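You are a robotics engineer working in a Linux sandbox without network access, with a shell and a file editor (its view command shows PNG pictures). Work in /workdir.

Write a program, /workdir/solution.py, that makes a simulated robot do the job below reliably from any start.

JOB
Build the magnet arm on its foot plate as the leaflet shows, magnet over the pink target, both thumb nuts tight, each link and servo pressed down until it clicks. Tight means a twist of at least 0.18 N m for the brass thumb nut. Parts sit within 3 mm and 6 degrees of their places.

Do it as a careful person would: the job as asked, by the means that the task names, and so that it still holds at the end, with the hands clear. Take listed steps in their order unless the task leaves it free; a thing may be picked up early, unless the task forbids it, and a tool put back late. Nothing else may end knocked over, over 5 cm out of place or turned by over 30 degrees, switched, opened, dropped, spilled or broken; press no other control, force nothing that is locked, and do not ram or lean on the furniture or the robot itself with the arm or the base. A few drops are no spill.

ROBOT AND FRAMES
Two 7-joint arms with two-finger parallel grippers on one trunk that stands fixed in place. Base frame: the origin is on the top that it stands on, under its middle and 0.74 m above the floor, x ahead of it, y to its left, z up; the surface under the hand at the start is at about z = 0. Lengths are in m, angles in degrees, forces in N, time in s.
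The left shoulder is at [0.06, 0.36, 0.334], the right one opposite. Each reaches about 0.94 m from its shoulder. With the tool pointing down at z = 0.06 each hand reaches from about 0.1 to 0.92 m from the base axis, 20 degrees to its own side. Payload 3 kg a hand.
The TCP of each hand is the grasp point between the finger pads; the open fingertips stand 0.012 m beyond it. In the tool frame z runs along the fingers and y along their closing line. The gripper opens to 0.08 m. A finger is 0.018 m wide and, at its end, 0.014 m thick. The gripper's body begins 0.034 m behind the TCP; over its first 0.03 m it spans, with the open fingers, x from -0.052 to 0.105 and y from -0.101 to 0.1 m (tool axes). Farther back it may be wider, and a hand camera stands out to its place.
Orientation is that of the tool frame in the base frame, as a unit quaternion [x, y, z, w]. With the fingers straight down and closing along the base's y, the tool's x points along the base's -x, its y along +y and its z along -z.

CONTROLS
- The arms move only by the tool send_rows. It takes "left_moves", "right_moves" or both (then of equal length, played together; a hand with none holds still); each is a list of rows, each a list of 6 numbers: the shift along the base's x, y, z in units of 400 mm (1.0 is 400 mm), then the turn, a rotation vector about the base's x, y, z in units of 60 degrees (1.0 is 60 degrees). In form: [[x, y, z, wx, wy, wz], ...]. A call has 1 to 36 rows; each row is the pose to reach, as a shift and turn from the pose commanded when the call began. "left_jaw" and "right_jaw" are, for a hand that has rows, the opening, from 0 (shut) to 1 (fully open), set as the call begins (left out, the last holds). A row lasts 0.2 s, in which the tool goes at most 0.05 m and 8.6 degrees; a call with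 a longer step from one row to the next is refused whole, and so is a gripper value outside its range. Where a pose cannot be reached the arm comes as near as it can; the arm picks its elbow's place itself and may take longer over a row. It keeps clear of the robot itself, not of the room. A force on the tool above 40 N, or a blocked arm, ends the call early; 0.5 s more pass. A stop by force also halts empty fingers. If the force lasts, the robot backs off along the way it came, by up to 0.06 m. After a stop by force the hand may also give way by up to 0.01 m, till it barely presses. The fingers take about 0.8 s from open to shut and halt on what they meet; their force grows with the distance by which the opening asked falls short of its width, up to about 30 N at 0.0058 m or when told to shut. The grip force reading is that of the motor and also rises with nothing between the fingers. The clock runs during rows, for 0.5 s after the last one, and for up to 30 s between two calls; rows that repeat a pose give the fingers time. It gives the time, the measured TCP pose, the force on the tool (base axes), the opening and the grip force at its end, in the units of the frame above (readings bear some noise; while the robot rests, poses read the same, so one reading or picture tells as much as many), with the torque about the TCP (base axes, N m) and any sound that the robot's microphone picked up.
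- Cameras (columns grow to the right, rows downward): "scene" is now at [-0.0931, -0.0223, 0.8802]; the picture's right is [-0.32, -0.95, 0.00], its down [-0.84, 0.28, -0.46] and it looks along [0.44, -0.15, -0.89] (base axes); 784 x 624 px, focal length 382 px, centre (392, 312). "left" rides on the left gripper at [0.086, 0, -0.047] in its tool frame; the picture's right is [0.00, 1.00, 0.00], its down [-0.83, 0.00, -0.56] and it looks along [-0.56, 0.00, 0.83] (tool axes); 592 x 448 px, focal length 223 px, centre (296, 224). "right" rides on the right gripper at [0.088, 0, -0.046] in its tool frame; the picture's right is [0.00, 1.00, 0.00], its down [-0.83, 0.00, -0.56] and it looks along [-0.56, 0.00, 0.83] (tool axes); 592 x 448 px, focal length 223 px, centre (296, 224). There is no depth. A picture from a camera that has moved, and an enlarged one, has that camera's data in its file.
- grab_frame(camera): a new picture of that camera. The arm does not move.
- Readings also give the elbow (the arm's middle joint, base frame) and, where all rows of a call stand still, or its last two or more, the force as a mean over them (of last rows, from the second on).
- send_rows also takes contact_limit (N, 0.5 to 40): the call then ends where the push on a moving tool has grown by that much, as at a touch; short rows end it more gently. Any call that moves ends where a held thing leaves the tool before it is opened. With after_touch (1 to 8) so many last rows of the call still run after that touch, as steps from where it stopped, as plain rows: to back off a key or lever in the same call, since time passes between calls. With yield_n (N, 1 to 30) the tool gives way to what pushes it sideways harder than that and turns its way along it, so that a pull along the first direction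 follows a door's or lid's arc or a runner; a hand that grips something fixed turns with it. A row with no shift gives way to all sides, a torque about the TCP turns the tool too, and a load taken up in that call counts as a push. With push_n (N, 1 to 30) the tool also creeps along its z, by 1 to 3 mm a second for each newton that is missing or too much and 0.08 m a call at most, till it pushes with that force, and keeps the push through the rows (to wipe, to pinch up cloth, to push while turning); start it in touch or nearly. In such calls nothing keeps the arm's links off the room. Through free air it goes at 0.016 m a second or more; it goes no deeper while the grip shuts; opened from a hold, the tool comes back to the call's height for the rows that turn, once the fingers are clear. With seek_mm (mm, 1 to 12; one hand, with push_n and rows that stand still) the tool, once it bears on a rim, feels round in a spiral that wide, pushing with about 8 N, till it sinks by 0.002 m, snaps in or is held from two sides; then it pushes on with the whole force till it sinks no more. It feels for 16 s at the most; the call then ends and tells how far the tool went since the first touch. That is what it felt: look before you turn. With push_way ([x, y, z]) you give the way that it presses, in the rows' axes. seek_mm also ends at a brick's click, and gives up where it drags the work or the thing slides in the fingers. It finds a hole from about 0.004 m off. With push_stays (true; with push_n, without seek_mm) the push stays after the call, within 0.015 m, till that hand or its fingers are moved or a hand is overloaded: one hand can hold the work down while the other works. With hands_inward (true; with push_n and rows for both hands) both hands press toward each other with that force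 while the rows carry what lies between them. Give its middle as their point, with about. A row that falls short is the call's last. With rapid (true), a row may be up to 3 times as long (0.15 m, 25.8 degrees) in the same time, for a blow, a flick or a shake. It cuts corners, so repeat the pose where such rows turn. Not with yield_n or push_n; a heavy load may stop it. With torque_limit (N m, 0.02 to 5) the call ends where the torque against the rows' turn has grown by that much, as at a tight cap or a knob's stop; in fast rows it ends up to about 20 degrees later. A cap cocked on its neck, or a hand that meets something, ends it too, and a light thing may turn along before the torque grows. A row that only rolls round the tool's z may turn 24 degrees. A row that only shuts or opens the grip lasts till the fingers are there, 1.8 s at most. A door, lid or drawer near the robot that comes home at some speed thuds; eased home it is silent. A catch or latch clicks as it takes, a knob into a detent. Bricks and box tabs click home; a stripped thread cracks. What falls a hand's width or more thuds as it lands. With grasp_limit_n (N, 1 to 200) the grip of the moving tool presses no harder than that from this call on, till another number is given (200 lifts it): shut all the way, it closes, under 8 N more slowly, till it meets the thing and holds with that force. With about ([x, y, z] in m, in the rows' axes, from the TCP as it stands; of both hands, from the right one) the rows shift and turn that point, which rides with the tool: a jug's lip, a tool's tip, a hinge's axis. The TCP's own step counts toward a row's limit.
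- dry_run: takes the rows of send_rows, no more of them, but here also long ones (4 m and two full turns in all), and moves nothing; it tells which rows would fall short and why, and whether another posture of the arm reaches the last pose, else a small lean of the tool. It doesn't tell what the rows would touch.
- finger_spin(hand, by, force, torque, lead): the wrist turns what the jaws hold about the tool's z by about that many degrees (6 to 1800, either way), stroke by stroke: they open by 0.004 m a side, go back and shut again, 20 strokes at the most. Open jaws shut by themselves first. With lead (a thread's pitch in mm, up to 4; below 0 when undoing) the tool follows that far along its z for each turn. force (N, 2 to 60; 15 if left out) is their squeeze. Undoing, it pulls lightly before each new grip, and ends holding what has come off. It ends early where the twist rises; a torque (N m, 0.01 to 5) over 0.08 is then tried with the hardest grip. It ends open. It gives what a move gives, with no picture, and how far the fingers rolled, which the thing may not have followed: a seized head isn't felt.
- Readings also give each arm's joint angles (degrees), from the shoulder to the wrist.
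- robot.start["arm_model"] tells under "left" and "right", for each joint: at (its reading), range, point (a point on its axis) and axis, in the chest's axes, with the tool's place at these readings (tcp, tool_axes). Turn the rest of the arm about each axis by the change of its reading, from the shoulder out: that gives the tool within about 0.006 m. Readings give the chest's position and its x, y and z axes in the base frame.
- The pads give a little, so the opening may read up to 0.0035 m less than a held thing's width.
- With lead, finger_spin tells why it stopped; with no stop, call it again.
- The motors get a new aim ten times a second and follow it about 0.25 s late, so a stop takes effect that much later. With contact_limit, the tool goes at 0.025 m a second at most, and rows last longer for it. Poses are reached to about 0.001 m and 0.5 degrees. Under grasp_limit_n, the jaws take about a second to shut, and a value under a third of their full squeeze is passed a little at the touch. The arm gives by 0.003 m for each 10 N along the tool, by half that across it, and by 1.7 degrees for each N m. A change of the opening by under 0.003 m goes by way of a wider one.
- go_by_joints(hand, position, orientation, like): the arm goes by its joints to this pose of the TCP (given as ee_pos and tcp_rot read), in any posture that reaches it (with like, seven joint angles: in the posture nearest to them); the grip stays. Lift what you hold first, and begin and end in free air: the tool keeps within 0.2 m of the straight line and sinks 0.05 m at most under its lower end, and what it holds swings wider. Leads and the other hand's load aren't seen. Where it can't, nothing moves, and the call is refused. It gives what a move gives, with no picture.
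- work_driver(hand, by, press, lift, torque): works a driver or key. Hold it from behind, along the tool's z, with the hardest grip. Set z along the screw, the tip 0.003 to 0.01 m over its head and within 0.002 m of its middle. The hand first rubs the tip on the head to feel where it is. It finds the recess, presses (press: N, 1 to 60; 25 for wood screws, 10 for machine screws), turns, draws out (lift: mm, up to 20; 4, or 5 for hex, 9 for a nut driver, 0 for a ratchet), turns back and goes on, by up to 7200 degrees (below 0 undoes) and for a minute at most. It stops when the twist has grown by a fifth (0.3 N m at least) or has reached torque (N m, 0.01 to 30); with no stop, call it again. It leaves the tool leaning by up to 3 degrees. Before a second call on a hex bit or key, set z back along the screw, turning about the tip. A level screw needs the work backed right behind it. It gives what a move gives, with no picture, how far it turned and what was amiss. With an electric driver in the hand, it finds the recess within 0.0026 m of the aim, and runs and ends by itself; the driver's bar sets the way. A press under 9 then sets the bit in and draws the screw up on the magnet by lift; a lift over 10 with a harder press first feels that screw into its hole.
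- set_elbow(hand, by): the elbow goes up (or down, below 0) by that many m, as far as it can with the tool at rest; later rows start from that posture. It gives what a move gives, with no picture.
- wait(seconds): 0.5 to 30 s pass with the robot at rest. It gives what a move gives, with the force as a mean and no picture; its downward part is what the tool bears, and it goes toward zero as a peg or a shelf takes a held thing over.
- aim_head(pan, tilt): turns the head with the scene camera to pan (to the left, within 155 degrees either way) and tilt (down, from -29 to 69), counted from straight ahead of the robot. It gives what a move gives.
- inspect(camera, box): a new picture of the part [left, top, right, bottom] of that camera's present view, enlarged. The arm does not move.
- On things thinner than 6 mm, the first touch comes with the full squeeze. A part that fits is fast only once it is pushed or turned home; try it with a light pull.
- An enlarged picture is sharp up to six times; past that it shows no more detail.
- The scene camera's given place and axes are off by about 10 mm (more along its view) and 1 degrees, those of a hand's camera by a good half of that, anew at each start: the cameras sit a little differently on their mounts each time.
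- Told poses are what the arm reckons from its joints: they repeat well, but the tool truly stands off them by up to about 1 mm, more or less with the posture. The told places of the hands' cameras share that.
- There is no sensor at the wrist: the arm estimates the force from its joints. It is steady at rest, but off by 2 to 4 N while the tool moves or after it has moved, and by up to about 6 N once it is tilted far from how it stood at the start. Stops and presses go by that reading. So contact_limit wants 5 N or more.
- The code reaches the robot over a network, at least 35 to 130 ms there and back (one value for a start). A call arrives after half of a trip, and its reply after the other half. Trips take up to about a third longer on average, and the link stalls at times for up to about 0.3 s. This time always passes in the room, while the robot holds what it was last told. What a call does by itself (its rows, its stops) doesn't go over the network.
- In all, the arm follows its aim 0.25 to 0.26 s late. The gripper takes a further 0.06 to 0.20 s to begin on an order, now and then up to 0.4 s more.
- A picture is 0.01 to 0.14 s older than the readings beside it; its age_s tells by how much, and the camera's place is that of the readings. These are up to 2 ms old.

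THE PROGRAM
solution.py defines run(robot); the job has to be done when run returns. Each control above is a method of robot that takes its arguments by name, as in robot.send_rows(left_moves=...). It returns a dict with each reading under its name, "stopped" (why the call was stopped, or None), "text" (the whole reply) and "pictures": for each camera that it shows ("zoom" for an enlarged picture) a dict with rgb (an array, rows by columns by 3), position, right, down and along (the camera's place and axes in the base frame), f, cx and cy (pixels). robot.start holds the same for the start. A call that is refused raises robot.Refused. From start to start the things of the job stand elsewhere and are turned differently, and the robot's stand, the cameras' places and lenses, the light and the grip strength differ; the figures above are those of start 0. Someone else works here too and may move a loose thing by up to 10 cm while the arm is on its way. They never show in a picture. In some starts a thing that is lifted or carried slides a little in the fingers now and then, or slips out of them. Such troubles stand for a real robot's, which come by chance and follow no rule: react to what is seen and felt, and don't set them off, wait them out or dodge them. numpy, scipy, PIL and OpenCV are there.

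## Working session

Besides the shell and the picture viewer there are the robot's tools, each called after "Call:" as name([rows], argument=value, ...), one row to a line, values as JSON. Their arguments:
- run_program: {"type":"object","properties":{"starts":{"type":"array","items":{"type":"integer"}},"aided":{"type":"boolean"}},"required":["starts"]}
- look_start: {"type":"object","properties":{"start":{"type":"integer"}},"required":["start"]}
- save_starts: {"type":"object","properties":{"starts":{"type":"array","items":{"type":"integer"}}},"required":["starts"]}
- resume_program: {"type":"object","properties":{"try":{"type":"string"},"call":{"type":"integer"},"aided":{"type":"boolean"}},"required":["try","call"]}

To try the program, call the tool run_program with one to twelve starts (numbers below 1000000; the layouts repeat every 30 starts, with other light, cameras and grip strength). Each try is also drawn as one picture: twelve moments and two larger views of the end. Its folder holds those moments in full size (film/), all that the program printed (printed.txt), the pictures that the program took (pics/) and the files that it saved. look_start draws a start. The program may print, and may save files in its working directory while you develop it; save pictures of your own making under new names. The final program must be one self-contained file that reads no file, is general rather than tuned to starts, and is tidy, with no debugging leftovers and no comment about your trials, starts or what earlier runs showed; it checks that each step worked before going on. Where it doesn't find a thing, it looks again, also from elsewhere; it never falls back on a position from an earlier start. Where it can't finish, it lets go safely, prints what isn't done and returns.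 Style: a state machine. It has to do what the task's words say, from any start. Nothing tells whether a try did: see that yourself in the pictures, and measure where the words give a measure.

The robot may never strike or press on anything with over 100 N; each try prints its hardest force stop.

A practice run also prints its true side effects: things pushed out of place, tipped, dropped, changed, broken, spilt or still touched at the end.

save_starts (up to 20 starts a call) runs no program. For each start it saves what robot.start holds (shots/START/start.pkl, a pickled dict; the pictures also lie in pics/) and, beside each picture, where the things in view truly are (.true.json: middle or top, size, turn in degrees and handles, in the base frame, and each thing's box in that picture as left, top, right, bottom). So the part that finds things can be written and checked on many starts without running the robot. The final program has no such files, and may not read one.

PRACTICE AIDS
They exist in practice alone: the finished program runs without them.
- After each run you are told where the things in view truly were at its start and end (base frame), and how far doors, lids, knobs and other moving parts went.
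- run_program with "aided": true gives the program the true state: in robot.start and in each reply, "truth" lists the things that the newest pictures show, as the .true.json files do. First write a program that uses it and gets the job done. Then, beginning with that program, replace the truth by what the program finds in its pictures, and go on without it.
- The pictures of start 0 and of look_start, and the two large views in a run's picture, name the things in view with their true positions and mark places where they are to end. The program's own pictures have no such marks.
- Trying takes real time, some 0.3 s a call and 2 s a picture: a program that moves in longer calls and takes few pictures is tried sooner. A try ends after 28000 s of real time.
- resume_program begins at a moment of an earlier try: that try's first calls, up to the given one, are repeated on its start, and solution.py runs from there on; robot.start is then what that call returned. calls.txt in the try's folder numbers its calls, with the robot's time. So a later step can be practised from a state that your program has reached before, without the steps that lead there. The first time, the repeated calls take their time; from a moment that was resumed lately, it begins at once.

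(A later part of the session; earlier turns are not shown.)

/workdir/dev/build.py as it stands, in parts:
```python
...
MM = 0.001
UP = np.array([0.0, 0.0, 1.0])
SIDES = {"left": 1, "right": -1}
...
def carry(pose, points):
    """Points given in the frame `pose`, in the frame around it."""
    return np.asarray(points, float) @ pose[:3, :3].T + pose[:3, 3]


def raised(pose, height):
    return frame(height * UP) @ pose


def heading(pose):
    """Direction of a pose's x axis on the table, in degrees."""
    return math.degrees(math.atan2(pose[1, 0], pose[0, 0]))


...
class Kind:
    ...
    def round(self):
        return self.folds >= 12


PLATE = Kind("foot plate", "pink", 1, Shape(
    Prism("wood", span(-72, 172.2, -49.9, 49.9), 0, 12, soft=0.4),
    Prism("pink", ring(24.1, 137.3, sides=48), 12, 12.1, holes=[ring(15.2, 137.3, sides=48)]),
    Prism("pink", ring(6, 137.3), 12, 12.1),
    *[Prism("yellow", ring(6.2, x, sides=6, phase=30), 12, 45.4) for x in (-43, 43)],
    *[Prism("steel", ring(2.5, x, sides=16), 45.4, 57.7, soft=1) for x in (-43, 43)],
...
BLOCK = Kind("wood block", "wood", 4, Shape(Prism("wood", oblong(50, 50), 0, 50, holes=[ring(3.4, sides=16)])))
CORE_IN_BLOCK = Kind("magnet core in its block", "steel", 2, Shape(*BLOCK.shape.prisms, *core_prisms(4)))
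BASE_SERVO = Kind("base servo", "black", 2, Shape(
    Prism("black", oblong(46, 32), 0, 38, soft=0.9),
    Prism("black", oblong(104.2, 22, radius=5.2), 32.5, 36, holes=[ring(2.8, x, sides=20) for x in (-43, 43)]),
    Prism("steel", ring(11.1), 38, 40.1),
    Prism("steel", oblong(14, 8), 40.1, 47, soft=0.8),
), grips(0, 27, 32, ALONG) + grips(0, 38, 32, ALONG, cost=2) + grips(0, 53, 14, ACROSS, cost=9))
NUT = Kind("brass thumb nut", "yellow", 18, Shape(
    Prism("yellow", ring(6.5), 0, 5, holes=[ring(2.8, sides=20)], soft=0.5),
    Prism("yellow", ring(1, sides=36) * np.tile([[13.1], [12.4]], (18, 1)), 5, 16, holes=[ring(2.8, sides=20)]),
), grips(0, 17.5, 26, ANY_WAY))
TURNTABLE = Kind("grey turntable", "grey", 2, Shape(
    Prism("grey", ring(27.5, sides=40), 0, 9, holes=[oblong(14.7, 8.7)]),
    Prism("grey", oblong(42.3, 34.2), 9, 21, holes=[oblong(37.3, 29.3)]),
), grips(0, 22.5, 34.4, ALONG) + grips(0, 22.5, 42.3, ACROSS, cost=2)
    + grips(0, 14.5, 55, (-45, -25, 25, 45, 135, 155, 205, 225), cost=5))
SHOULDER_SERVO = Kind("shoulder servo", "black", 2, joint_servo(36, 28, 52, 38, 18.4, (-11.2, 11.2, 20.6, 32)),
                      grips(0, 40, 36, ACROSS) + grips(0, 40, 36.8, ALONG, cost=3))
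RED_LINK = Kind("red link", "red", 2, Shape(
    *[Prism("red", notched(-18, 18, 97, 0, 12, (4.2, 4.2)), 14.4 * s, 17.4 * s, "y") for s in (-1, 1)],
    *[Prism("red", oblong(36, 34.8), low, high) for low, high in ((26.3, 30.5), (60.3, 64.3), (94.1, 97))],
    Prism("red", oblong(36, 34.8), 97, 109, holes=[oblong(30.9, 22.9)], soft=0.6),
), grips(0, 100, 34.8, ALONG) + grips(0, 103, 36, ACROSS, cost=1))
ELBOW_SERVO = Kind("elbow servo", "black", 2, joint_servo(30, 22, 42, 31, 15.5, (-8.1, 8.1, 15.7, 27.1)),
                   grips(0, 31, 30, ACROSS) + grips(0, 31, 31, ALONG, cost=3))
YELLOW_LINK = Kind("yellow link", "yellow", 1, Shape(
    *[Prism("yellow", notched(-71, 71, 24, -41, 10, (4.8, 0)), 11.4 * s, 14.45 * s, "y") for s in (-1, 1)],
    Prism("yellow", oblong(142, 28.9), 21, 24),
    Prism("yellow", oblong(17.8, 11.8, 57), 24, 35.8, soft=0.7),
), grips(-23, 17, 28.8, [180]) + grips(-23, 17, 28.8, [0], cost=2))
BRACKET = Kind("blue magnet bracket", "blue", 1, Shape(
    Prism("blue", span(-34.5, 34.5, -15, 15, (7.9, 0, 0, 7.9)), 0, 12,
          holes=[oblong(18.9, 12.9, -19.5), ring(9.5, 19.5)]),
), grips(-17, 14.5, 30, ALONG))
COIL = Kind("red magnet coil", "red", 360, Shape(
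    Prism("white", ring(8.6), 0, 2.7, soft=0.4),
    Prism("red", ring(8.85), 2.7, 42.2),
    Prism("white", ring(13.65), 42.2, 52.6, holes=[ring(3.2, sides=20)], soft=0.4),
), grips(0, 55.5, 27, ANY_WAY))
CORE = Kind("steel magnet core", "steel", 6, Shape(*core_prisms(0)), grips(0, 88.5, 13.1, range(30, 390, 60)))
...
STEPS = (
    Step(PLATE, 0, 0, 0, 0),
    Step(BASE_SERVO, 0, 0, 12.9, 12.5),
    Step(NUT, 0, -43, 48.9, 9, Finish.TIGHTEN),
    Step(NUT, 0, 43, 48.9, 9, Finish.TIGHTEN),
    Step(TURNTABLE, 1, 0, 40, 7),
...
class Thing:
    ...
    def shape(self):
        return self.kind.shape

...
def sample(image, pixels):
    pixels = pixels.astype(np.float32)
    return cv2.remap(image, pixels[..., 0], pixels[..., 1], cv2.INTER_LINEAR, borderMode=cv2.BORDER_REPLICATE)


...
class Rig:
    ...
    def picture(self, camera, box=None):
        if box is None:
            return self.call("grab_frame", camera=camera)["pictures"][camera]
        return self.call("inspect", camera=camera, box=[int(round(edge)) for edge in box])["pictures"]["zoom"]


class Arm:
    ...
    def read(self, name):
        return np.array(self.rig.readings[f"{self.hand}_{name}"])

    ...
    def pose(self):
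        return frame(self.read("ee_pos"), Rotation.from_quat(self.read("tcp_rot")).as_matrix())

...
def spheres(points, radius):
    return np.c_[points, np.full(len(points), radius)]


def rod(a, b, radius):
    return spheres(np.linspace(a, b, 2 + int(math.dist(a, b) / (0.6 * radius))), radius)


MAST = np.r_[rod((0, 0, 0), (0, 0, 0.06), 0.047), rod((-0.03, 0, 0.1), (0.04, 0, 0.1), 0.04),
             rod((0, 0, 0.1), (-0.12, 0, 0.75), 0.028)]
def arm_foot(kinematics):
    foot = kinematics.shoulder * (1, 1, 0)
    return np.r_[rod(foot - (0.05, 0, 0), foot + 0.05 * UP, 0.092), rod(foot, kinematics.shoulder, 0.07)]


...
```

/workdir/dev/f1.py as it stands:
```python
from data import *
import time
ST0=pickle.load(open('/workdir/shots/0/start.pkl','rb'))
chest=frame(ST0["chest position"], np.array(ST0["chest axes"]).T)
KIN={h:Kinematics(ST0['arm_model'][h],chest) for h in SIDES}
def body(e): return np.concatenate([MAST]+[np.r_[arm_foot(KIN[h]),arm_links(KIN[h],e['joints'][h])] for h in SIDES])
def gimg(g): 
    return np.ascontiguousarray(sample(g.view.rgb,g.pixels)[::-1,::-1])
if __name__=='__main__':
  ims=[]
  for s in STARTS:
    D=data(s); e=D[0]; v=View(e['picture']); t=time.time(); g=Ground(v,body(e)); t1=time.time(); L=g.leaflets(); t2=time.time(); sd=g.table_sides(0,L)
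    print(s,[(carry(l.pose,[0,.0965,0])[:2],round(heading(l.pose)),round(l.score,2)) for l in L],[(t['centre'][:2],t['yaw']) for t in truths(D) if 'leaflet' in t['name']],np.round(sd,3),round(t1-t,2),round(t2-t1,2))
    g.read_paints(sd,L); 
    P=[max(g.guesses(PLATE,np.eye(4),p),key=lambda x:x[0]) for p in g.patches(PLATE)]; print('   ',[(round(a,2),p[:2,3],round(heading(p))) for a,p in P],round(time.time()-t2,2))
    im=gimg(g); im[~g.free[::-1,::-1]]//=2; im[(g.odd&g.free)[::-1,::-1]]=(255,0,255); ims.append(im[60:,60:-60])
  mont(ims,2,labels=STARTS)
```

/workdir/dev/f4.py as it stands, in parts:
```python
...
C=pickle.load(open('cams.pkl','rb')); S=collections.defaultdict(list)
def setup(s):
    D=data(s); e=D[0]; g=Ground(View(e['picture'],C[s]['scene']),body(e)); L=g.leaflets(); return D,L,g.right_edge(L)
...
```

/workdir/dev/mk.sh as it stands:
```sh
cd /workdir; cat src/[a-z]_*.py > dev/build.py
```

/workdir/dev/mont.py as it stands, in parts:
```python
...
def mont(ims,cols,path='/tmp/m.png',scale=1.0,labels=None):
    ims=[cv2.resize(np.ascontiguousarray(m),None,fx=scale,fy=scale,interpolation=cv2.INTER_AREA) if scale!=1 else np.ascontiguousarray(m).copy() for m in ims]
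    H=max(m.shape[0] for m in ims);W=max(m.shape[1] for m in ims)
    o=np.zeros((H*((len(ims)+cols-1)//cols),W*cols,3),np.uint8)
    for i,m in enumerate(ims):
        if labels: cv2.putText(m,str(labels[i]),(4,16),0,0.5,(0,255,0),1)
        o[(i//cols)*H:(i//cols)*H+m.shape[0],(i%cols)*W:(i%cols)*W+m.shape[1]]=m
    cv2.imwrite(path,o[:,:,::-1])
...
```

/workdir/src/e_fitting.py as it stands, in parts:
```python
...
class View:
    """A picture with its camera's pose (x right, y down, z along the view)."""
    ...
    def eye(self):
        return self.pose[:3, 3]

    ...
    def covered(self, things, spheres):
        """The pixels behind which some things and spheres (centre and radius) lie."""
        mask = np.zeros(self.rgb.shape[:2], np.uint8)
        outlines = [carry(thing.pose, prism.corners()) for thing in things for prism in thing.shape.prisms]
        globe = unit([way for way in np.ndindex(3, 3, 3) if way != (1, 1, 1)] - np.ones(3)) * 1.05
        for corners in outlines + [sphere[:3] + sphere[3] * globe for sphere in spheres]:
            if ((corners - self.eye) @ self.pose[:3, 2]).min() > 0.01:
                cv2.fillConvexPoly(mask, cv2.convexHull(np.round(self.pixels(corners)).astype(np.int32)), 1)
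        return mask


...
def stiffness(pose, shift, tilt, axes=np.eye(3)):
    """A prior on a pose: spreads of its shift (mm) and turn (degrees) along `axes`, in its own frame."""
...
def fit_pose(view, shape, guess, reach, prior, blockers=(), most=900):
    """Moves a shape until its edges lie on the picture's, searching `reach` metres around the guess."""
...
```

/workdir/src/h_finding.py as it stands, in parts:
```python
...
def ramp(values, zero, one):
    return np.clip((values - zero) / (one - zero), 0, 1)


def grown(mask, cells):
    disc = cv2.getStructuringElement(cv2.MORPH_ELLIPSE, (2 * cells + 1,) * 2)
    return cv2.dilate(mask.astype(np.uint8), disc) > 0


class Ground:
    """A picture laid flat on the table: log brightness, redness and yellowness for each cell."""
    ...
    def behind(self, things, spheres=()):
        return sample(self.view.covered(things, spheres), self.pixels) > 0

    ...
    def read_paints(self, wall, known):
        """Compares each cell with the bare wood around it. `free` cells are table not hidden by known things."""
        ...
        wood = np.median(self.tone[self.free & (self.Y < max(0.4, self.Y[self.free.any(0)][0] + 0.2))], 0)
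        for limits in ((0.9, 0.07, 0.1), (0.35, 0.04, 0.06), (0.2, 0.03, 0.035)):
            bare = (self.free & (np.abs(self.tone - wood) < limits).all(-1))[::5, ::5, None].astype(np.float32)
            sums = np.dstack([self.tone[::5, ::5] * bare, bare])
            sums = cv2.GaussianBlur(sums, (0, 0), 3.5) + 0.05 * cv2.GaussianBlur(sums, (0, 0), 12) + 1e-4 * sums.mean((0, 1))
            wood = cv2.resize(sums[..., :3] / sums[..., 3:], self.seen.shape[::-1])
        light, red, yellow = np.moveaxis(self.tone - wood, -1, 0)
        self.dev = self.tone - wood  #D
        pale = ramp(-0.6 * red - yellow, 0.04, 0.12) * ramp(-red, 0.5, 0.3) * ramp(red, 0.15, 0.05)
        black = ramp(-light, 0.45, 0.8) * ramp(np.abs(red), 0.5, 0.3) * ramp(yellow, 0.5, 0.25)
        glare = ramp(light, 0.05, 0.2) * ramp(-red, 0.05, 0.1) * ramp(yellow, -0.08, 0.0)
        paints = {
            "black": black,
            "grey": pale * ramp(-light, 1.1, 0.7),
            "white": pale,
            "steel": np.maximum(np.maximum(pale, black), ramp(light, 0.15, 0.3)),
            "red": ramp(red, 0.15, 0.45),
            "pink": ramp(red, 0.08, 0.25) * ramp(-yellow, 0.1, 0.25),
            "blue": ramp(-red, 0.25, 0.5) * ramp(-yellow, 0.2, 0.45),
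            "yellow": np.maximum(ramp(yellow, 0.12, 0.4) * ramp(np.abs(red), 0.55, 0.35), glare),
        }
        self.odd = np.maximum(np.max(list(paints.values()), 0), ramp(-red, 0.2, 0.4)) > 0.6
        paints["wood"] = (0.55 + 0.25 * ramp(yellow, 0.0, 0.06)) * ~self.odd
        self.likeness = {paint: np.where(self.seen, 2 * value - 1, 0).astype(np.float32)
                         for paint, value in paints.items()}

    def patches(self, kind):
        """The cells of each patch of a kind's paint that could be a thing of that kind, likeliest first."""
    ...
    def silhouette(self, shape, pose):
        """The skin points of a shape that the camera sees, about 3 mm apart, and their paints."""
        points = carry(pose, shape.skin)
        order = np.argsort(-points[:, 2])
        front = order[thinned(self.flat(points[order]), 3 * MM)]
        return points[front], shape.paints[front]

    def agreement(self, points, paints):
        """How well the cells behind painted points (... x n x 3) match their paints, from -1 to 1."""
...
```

```bash
cd /workdir && python3 - <<'E'
p='src/e_fitting.py'; s=open(p).read()
s=s.replace('''        """The pixels behind which some things and spheres (centre and radius) lie."""''','''        """The pixels taken by some things and spheres (centre and radius). The plate's board counts as table."""''')
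s=s.replace('''for thing in things for prism in thing.shape.prisms]''','''for thing in things for prism in thing.shape.prisms
                    if prism is not PLATE.shape.prisms[0]]''')
open(p,'w').write(s)
p='src/h_finding.py'; s=open(p).read()
s=s.replace('''            "pink": ramp(red, 0.08, 0.25) * ramp(-yellow, 0.1, 0.25),''','''            "pink": ramp(red, 0.05, 0.2) * ramp(-yellow, 0.08, 0.2),''')
s=s.replace('''"blue": ramp(-red, 0.25, 0.5) * ramp(-yellow, 0.2, 0.45)''','''"blue": ramp(-red, 0.2, 0.4) * ramp(-yellow, 0.2, 0.4)''')
s=s.replace('''        pale = ramp(-0.6 * red - yellow, 0.04, 0.12) * ramp(-red, 0.5, 0.3) * ramp(red, 0.15, 0.05)''','''        pale = ramp(-0.6 * red - yellow, 0.03, 0.11) * ramp(-red, 0.4, 0.25) * ramp(red, 0.15, 0.05)''')
s=s.replace('''"grey": pale * ramp(-light, 1.1, 0.7)''','''"grey": pale * ramp(-light, 1.2, 0.8)''')
open(p,'w').write(s)
E
cat > src/i_scene.py <<'E'
# ---------------------------------------------------------------- what is where

class Scene:
    """What the robot knows of the table. `built` follows STEPS, so it begins with the plate."""

    def __init__(self):
        self.wall = -math.inf
        self.leaflets, self.built, self.loose = [], [], []
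        self.clutter = np.zeros((0, 4))

    @property
    def things(self):
        return self.leaflets + self.built + self.loose

    def missing(self):
        """The kinds of the parts that are still needed and whose place is not known."""
        kinds = [step.kind for step in STEPS[len(self.built):]]
        for thing in self.loose:
            if thing.kind in kinds:
                kinds.remove(thing.kind)
        return kinds

    def seat(self, number):
        """Where the part of a step is to stand."""
        step = STEPS[number]
        return (self.built[step.on].pose if step.on < len(self.built) else self.seat(step.on)) @ step.seat

    def step_of(self, thing):
        return next((n for n in range(len(self.built), len(STEPS)) if STEPS[n].kind is thing.kind), len(STEPS))

    def obstacles(self, without=(), until=0):
        """Spheres on everything in the way, as it will stand when the step `until` is due."""
        tower = self.built + [Thing(STEPS[n].kind, self.seat(n)) for n in range(len(self.built), until)]
        loose = [thing for thing in self.loose if thing not in without and self.step_of(thing) >= until]
        return np.concatenate([self.clutter] + [
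            spheres(carry(thing.pose, thing.shape.cloud), margin)
            for things, margin in ((tower, 0.0), (loose, 2 * MM), (self.leaflets, 10 * MM)) for thing in things])


def resting_prior(kind, pose, shift=6, yaw=8):
    """How far a thing that rests on the table may be from a guess of its pose."""
    return stiffness(pose, (shift, shift, 1), (0.5, 0.5, yaw if kind is not COIL or pose[2, 2] ** 2 < 0.9 else 0.01))


class Finder:
    """Finds things in pictures and enters them in the scene."""

    ORDER = (YELLOW_LINK, RED_LINK, BRACKET, BASE_SERVO, SHOULDER_SERVO, ELBOW_SERVO, TURNTABLE, COIL, NUT, CORE)

    def __init__(self, rig, scene):
        self.rig, self.scene = rig, scene
        self.grounds = []

    def ground(self, camera, view):
        ground = Ground(view, self.rig.body(camera))
        ground.read_paints(self.scene.wall, self.scene.things + camera.blinkers())
        return ground

    def identify(self, camera, ground, kind, rests):
        """The fit of a thing of this kind that the picture shows, checked in an enlarged picture, or None."""
        blockers, options = self.scene.things + camera.blinkers(), []
        for patch in ground.patches(kind)[:6]:
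            guesses = [sorted(ground.guesses(kind, rest, patch), key=lambda guess: -guess[0]) for rest in rests]
            top = max(found[0][0] for found in guesses if found) if any(guesses) else -1
            options.append((top, [pose for found in guesses for value, pose in found[:4] if value > top - 0.25]))
        for top, poses in sorted(options, key=lambda option: -option[0])[:3]:
            if top < (0.0 if kind in (PLATE, CORE_IN_BLOCK) else 0.3):
                break
            view = camera.look(np.concatenate([carry(pose, kind.shape.corners) for pose in poses]), 0.01)
            fits = [fit_pose(view, kind.shape, pose, 0.006, resting_prior(kind, pose), blockers, 500) for pose in poses]
            fit = max(fits, key=lambda fit: fit.score)
            paint = ground.agreement(*ground.silhouette(kind.shape, fit.pose))
            self.log(kind, top, fit, paint, view)  #D
            if fit.score > 0.45 and paint > top - 0.3:
                return fit
        return None

    def scan(self, camera, view):
        """Looks for the missing parts in one picture."""
        ground = self.ground(camera, view)
        for kind in sorted(self.scene.missing(), key=self.ORDER.index):
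            fit = self.identify(camera, ground, CORE_IN_BLOCK if kind is CORE else kind, [np.eye(4)])
            if fit:
                found = [Thing(kind, fit.pose)]
                if kind is CORE:
                    found = [Thing(BLOCK, fit.pose), Thing(CORE, raised(fit.pose, 4 * MM))]
                self.scene.loose += found
                ground.free &= ~grown(ground.behind(found), 3)
        self.grounds.append(ground)

    def map_clutter(self):
        """Enters all else that stands on the table, as columns that no picture looks through."""
        heights = np.arange(0.01, 0.12, 0.012)
        points = Ground.PLACES[::5, ::5, None] + heights[:, None] * UP
        empty, taken = np.zeros(points.shape[:3], bool), np.zeros(points.shape[:3], bool)
        for ground in self.grounds:
            cells = ground.cells(points)
            odd = grown(cv2.erode(ground.odd.astype(np.uint8), np.ones((5, 5))), 5)
            empty |= (ground.free & ~odd)[cells]
            taken |= (ground.free & odd & ~grown(ground.behind(self.scene.things), 8))[cells]
        points = points[np.logical_and.accumulate(~empty & taken[..., :1], axis=2)]
        known = np.r_[self.scene.obstacles(), self.rig.feet]
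        distance, nearest = cKDTree(known[:, :2]).query(points[:, :2])
        self.scene.clutter = spheres(points[distance > known[nearest, 3] + 0.015], 0.008)


E
cd dev; sh mk.sh; cat > f5.py <<'E'
from f4 import *
import sys
from multiprocessing import Pool
class Cam:
    def __init__(s,e,v): s.e,s.v=e,v
    def look(s,*a): return s.v
    def blinkers(s): return []
class R:
    feet=np.concatenate([MAST]+[arm_foot(KIN[h]) for h in SIDES])
    def body(s,cam):
        b=body(cam.e)
        if cam.e['cam']!='scene':
            T=cam.e['tool']; h=cam.e['width']/2
            b=np.r_[b,np.concatenate([rod(carry(T,(0,sg*(h+.008),.003)),carry(T,(0,sg*(h+.018),-.034)),.017) for sg in(-1,1)]),rod(carry(T,(0,-.1,-.062)),carry(T,(0,.1,-.062)),.04)]
        return b
def one(s):
    D,L,w=setup(s); TH=things(s,D); out=[]; G=[]
    for name,idx in (('head',(2,3,1,4)),('left',(8,6,7)),('right',(15,13,14)),('wide',(5,12))):
        sc=Scene(); sc.wall=w; sc.leaflets=L; sc.built=[TH[0]]; F=Finder(R(),sc); t0=time.time(); log=[]
        def lg(kind,top,fit,paint,view):
            k=BLOCK if kind is CORE_IN_BLOCK else kind
            d=min([(np.linalg.norm(t.pose[:2,3]-fit.pose[:2,3])*1000,abs((heading(t.pose)-heading(fit.pose)+180/k.folds)%(360/k.folds)-180/k.folds)) for t in TH if t.kind is k] or [(999,0)])
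            log.append((kind.name,float(top),fit.score,float(paint),*d))
        F.log=lg
        for i in idx:
            e=D[i]; v=View(e['picture'],C[s][e['cam']]); F.scan(Cam(e,v),v)
        out.append((s,name,[k.name for k in sc.missing()],log,time.time()-t0))
        if name!='wide': G+=F.grounds
    sc.loose=TH[1:]; F.grounds=G; F.map_clutter()
    return out,sc.clutter,[t.pose[:2,3] for t in TH]
if __name__=='__main__':
    with Pool(2) as p: RES=p.map(one,[int(a) for a in sys.argv[1:]] or STARTS)
    S=collections.defaultdict(list); ims=[]
    for out,cl,ps in RES:
        for s,name,miss,log,t in out:
            print(s,name,round(t),'missing',[m.split()[0]+m.split()[-1][:2] for m in miss],'WRONG',[(l[0],*np.round(l[1:],2)) for l in log if l[2]>.45 and l[3]>l[1]-.3 and (l[4]>8 or l[5]>10)])
            for l in log: S[(l[0],l[4]<8 and l[5]<10)].append(l[1:4])
        im=np.zeros((240,600,3),np.uint8)
        for x,y,z,r in cl[np.argsort(cl[:,2])]: cv2.circle(im,(int((.8-y)*350),int((.65-x)*350)),2,(int(60+z*1700),int(60+z*800),60),-1)
        for x,y in ps: cv2.circle(im,(int((.8-y)*350),int((.65-x)*350)),3,(0,255,0),-1)
        ims.append(im)
    mont(ims,2)
    for k in sorted(S):
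        a=np.array(S[k]); print(k[0][:14].ljust(14),k[1],len(a),' | '.join(' '.join(f'{x:5.2f}' for x in np.percentile(a[:,j],[0,10,50,90,100])) for j in range(3)))
E
export OMP_NUM_THREADS=1 OPENBLAS_NUM_THREADS=1; time python3 f5.py | sed 's/np.float64//g'
```

```text
0 head 10 missing ['brassnu', 'brassnu', 'elbowse', 'steelco'] WRONG []
0 left 5 missing ['brassnu', 'brassnu', 'steelco'] WRONG []
0 right 5 missing ['brassnu', 'brassnu', 'shoulderse'] WRONG []
0 wide 6 missing ['brassnu', 'brassnu', 'steelco'] WRONG []
5 head 8 missing ['brassnu', 'brassnu', 'steelco'] WRONG []
5 left 9 missing ['brassnu', 'brassnu', 'elbowse', 'steelco'] WRONG []
5 right 6 missing ['brassnu', 'brassnu', 'elbowse', 'redco', 'steelco'] WRONG [('shoulder servo', (0.68), (0.46), (0.65), (0.89), (73.62))]
5 wide 4 missing ['brassnu', 'brassnu', 'greytu', 'redco'] WRONG [('elbow servo', (0.54), (0.45), (0.41), (5.09), (87.07))]
6 head 6 missing ['brassnu', 'brassnu', 'shoulderse', 'redli'] WRONG []
6 left 6 missing ['brassnu', 'brassnu', 'redli', 'steelco'] WRONG []
6 right 5 missing ['brassnu', 'brassnu', 'elbowse', 'steelco'] WRONG [('shoulder servo', (0.4), (0.48), (0.27), (17.44), (31.89))]
6 wide 3 missing ['brassnu', 'brassnu', 'steelco'] WRONG [('grey turntable', (1.0), (0.45), (0.9), (214.76), (37.15))]
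9 head 5 missing ['brassnu', 'brassnu', 'redli', 'steelco'] WRONG [('shoulder servo', (0.62), (0.47), (0.5), (5.77), (89.48))]
9 left 5 missing ['brassnu', 'brassnu', 'elbowse', 'bluebr', 'steelco'] WRONG [('shoulder servo', (0.34), (0.46), (0.11), (384.34), (14.94))]
9 right 5 missing ['brassnu', 'brassnu', 'shoulderse', 'steelco'] WRONG []
9 wide 6 missing ['basese', 'brassnu', 'brassnu', 'shoulderse', 'steelco'] WRONG []
11 head 7 missing ['brassnu', 'brassnu', 'shoulderse', 'steelco'] WRONG []
11 left 5 missing ['brassnu', 'brassnu', 'steelco'] WRONG []
11 right 5 missing ['brassnu', 'brassnu', 'shoulderse'] WRONG []
11 wide 5 missing ['brassnu', 'brassnu'] WRONG []
13 head 6 missing ['brassnu', 'brassnu', 'elbowse', 'steelco'] WRONG [('yellow link', (0.53), (0.83), (0.54), (0.46), (179.76)), ('shoulder servo', (0.3), (0.49), (0.18), (354.18), (83.6))]
13 left 4 missing ['brassnu', 'brassnu', 'shoulderse', 'steelco'] WRONG []
13 right 5 missing ['basese', 'brassnu', 'brassnu', 'greytu', 'shoulderse', 'steelco'] WRONG [('elbow servo', (0.7), (0.48), (0.6), (351.65), (58.92))]
13 wide 5 missing ['brassnu', 'brassnu', 'shoulderse', 'steelco'] WRONG [('yellow link', (0.91), (0.62), (0.88), (0.49), (179.42))]
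18 head 5 missing ['brassnu', 'brassnu', 'steelco'] WRONG []
18 left 4 missing ['brassnu', 'brassnu', 'shoulderse', 'redli', 'steelco'] WRONG []
18 right 4 missing ['basese', 'brassnu', 'brassnu', 'shoulderse'] WRONG []
18 wide 5 missing ['basese', 'brassnu', 'brassnu', 'shoulderse', 'steelco'] WRONG [('red link', (0.78), (0.66), (0.71), (3.71), (83.83))]
44 head 4 missing ['brassnu', 'brassnu'] WRONG []
44 left 4 missing ['brassnu', 'brassnu', 'redli'] WRONG [('red magnet coil', (0.35), (0.6), (0.26), (584.7), (0.0))]
44 right 5 missing ['brassnu', 'brassnu'] WRONG [('shoulder servo', (0.34), (0.47), (0.26), (11.5), (9.02))]
44 wide 5 missing ['brassnu', 'brassnu', 'elbowse'] WRONG [('shoulder servo', (0.46), (0.5), (0.41), (24.4), (10.74))]
base servo     False 13  0.38  0.42  0.53  0.69  0.74 |  0.14  0.15  0.23  0.26  0.31 |  0.11  0.16  0.34  0.49  0.55
base servo     True 31  0.43  0.73  0.86  0.92  0.94 |  0.41  0.50  0.60  0.70  0.76 |  0.34  0.64  0.84  0.90  0.92
blue magnet br False 15  0.33  0.47  0.77  0.85  0.88 |  0.26  0.28  0.33  0.35  0.40 |  0.26  0.31  0.62  0.81  0.89
blue magnet br True 31  0.35  0.47  0.64  0.73  0.80 |  0.46  0.58  0.75  0.81  0.82 |  0.27  0.37  0.64  0.76  0.78
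brass thumb nu False 8  0.33  0.33  0.34  0.79  0.79 |  0.14  0.14  0.15  0.22  0.22 |  0.16  0.16  0.24  0.65  0.65
brass thumb nu True 236  0.30  0.55  0.75  0.84  0.90 |  0.16  0.30  0.34  0.41  0.44 |  0.25  0.54  0.80  0.90  0.94
elbow servo    False 57  0.30  0.40  0.69  0.89  0.94 |  0.09  0.16  0.31  0.43  0.48 |  0.03  0.27  0.55  0.72  0.90
elbow servo    True 26  0.31  0.40  0.66  0.76  0.79 |  0.38  0.44  0.59  0.71  0.75 |  0.25  0.36  0.60  0.73  0.75
grey turntable False 20  0.66  0.73  0.97  1.00  1.00 |  0.00  0.00  0.16  0.39  0.45 |  0.44  0.65  0.90  1.00  1.00
grey turntable True 30  0.45  0.58  0.81  0.94  0.98 |  0.44  0.52  0.61  0.72  0.76 |  0.33  0.40  0.71  0.93  0.93
magnet core in False 213  0.01  0.17  0.61  0.75  0.79 |  0.03  0.08  0.14  0.20  0.36 | -0.24  0.01  0.32  0.49  0.57
magnet core in True 10  0.05  0.07  0.12  0.43  0.58 |  0.47  0.49  0.59  0.61  0.63 |  0.05  0.06  0.12  0.36  0.42
red link       False 4  0.72  0.73  0.84  0.90  0.90 |  0.36  0.36  0.40  0.59  0.66 |  0.66  0.67  0.78  0.89  0.90
red link       True 26  0.51  0.70  0.90  0.94  0.94 |  0.48  0.51  0.64  0.75  0.77 |  0.48  0.71  0.88  0.93  0.97
red magnet coi False 5  0.35  0.36  0.50  0.57  0.59 |  0.17  0.17  0.22  0.49  0.60 |  0.23  0.24  0.29  0.37  0.38
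red magnet coi True 29  0.36  0.43  0.56  0.66  0.71 |  0.57  0.60  0.70  0.74  0.77 |  0.33  0.39  0.56  0.69  0.73
shoulder servo False 77  0.30  0.34  0.55  0.69  1.00 |  0.11  0.18  0.30  0.44  0.50 | -0.08  0.10  0.31  0.58  0.99
shoulder servo True 14  0.60  0.61  0.70  0.77  0.82 |  0.50  0.56  0.66  0.73  0.77 |  0.41  0.43  0.53  0.75  0.77
yellow link    False 2  0.53  0.57  0.72  0.87  0.91 |  0.62  0.64  0.72  0.81  0.83 |  0.54  0.57  0.71  0.84  0.88
yellow link    True 30  0.60  0.83  0.90  0.93  0.95 |  0.46  0.63  0.72  0.78  0.82 |  0.62  0.85  0.94  0.97  0.98
real	1m36.067s
user	3m7.155s
sys	0m2.159s
```

View /tmp/m.png

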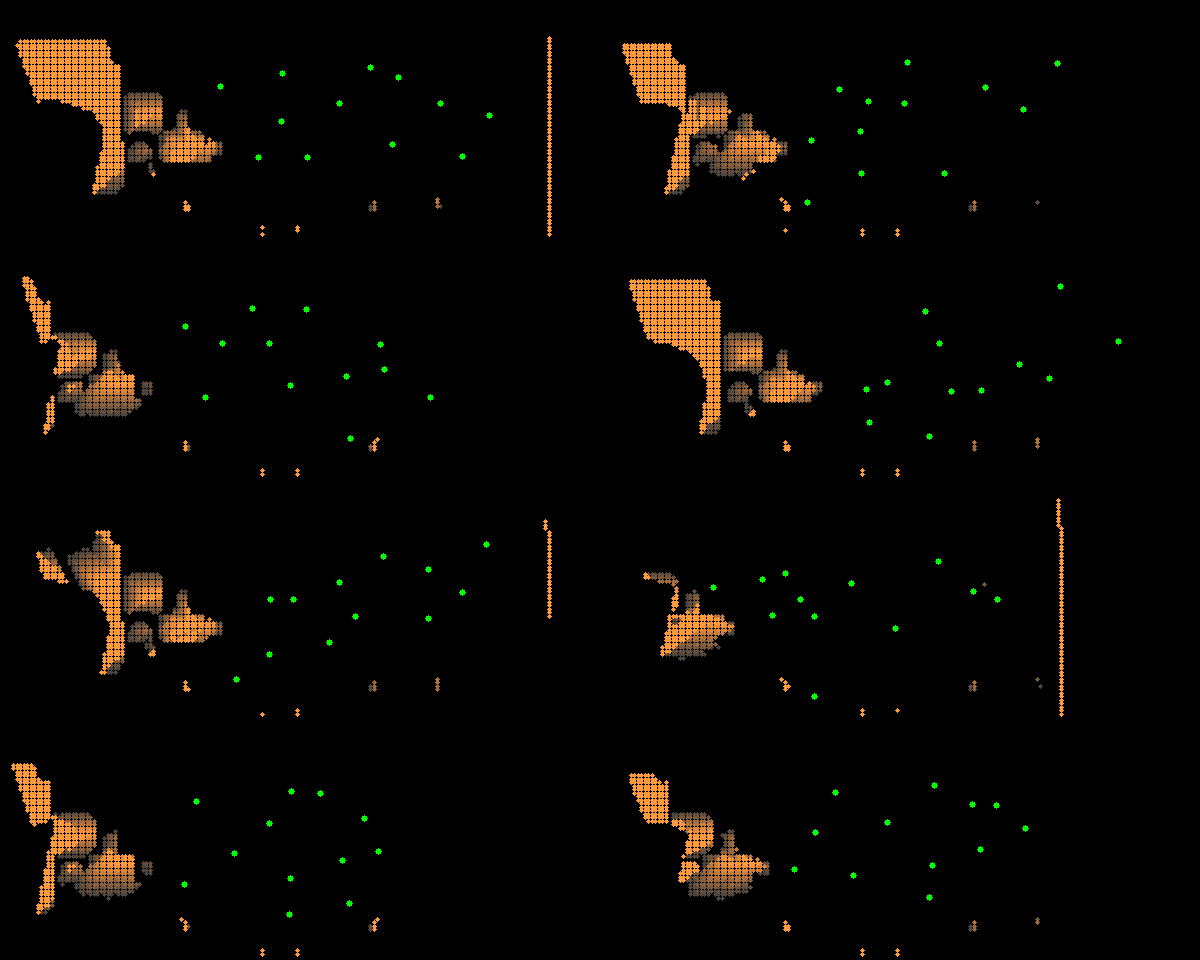

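```bash
cd /workdir/dev && cat > a.py <<'E'
from f4 import *
ims=[]
for s in STARTS:
    D,L,w=setup(s); TH=things(s,D); b=[t for t in TH if t.kind is BLOCK][0]; row=[]
    for i in (3,14,12):
        e=D[i]; v=View(e['picture'],C[s][e['cam']]); g=Ground(v,body(e)); g.read_paints(w,L)
        r,c=g.cells(carry(b.pose,[0,0,.04])); sl=np.s_[r-40:r+40,max(0,c-40):c+40]
        row+=[sample(v.rgb,g.pixels)[sl],np.clip(128+g.dev[sl][...,:1].repeat(3,2)*250,0,255).astype(np.uint8),np.clip(128+g.dev[sl][...,[1,2,2]]*[900,900,0],0,255).astype(np.uint8)]
    ims+=[cv2.resize(np.ascontiguousarray(m[::-1,::-1]),None,fx=1.8,fy=1.8) for m in row]
mont(ims,9)
E
python3 a.py
```

```text
(no output)
```

View /tmp/m.png

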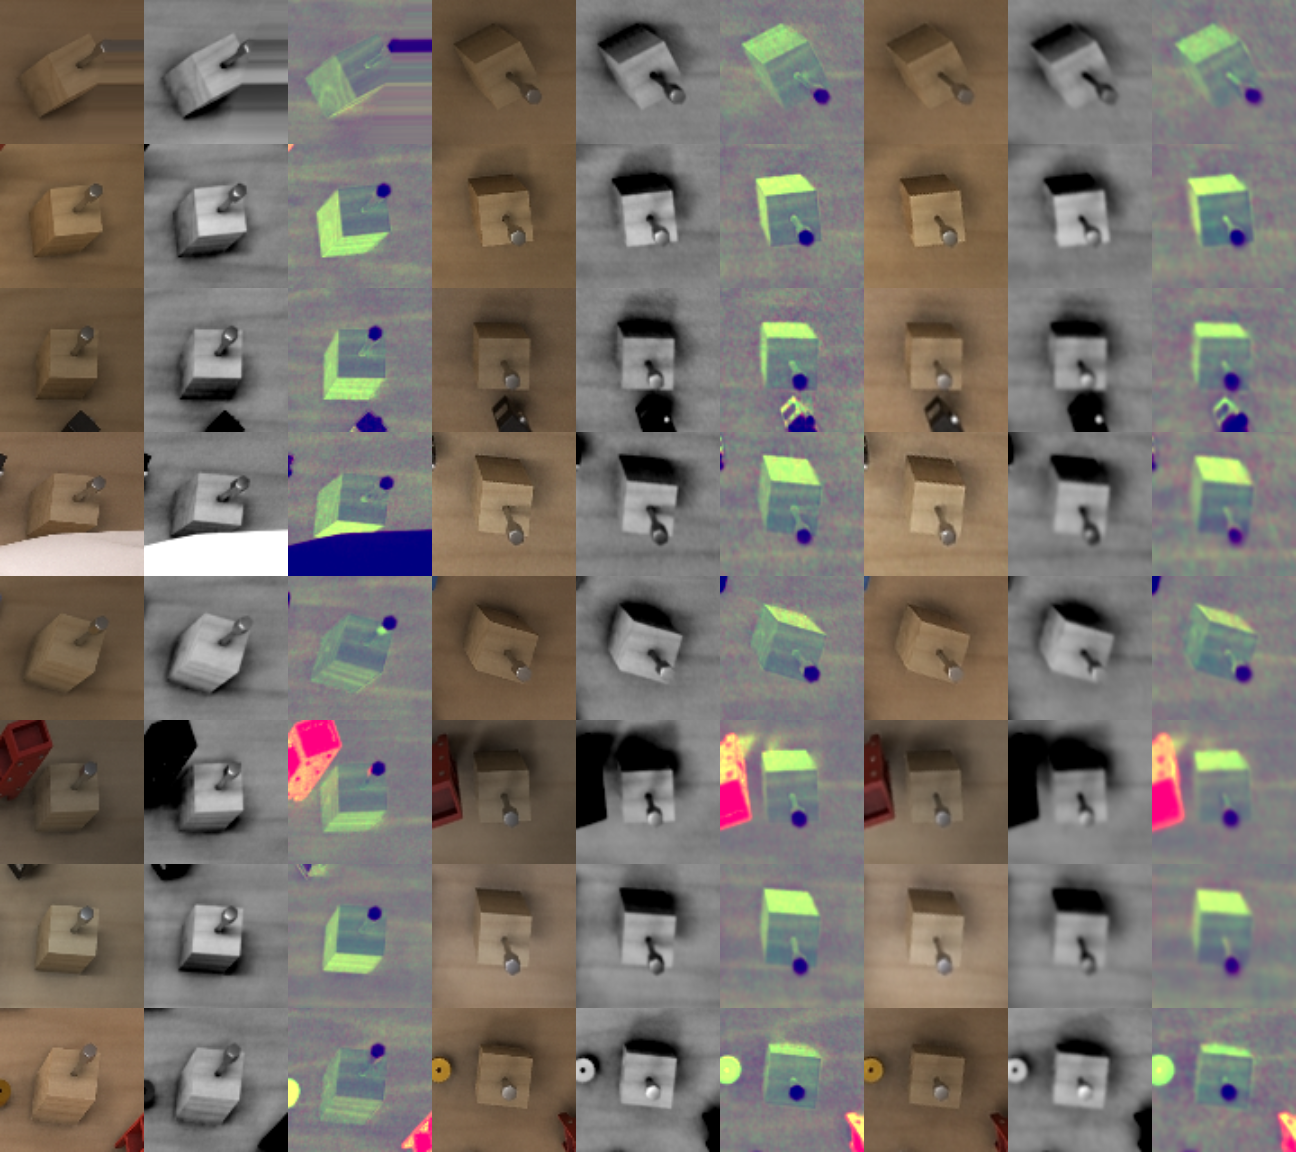

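```bash
cd /workdir; ls; ls src src_old dev; wc -l src/*.py src_old/*.py; cat dev/mk.sh
```

```text
dev
pics
runs
shots
solution.py
src
src_old
start0
dev:
a.py
ba.py
build.py
cams.pkl
core.py
data.py
dims.pkl
e1.py
e2.py
e3.py
e4.py
e4a.py
e5.py
f1.py
f2.py
f3.py
f4.py
f5.py
kin.py
lay.py
meas.pkl
mk.sh
mk2.sh
models.py
mont.py
show.py
t1.py
t2.py
t3.py
t4.py
t5.py
t6.py
t7.py
t8.py
t9.py
vis.py
xlib.py
xlib2.py

src:
a_geometry.py
b_kinematics.py
c_shapes.py
d_parts.py
e_fitting.py
f_rig.py
g_space.py
h_finding.py
i_scene.py

src_old:
a_geometry.py
b_kinematics.py
c_shapes.py
d_parts.py
e_fitting.py
f_rig.py
g_planner.py
   90 src/a_geometry.py
   85 src/b_kinematics.py
  181 src/c_shapes.py
  187 src/d_parts.py
  154 src/e_fitting.py
  111 src/f_rig.py
   27 src/g_space.py
  157 src/h_finding.py
  106 src/i_scene.py
   76 src_old/a_geometry.py
   85 src_old/b_kinematics.py
  171 src_old/c_shapes.py
  137 src_old/d_parts.py
  142 src_old/e_fitting.py
  111 src_old/f_rig.py
  155 src_old/g_planner.py
 1975 total
cd /workdir; cat src/[a-z]_*.py > dev/build.py
```

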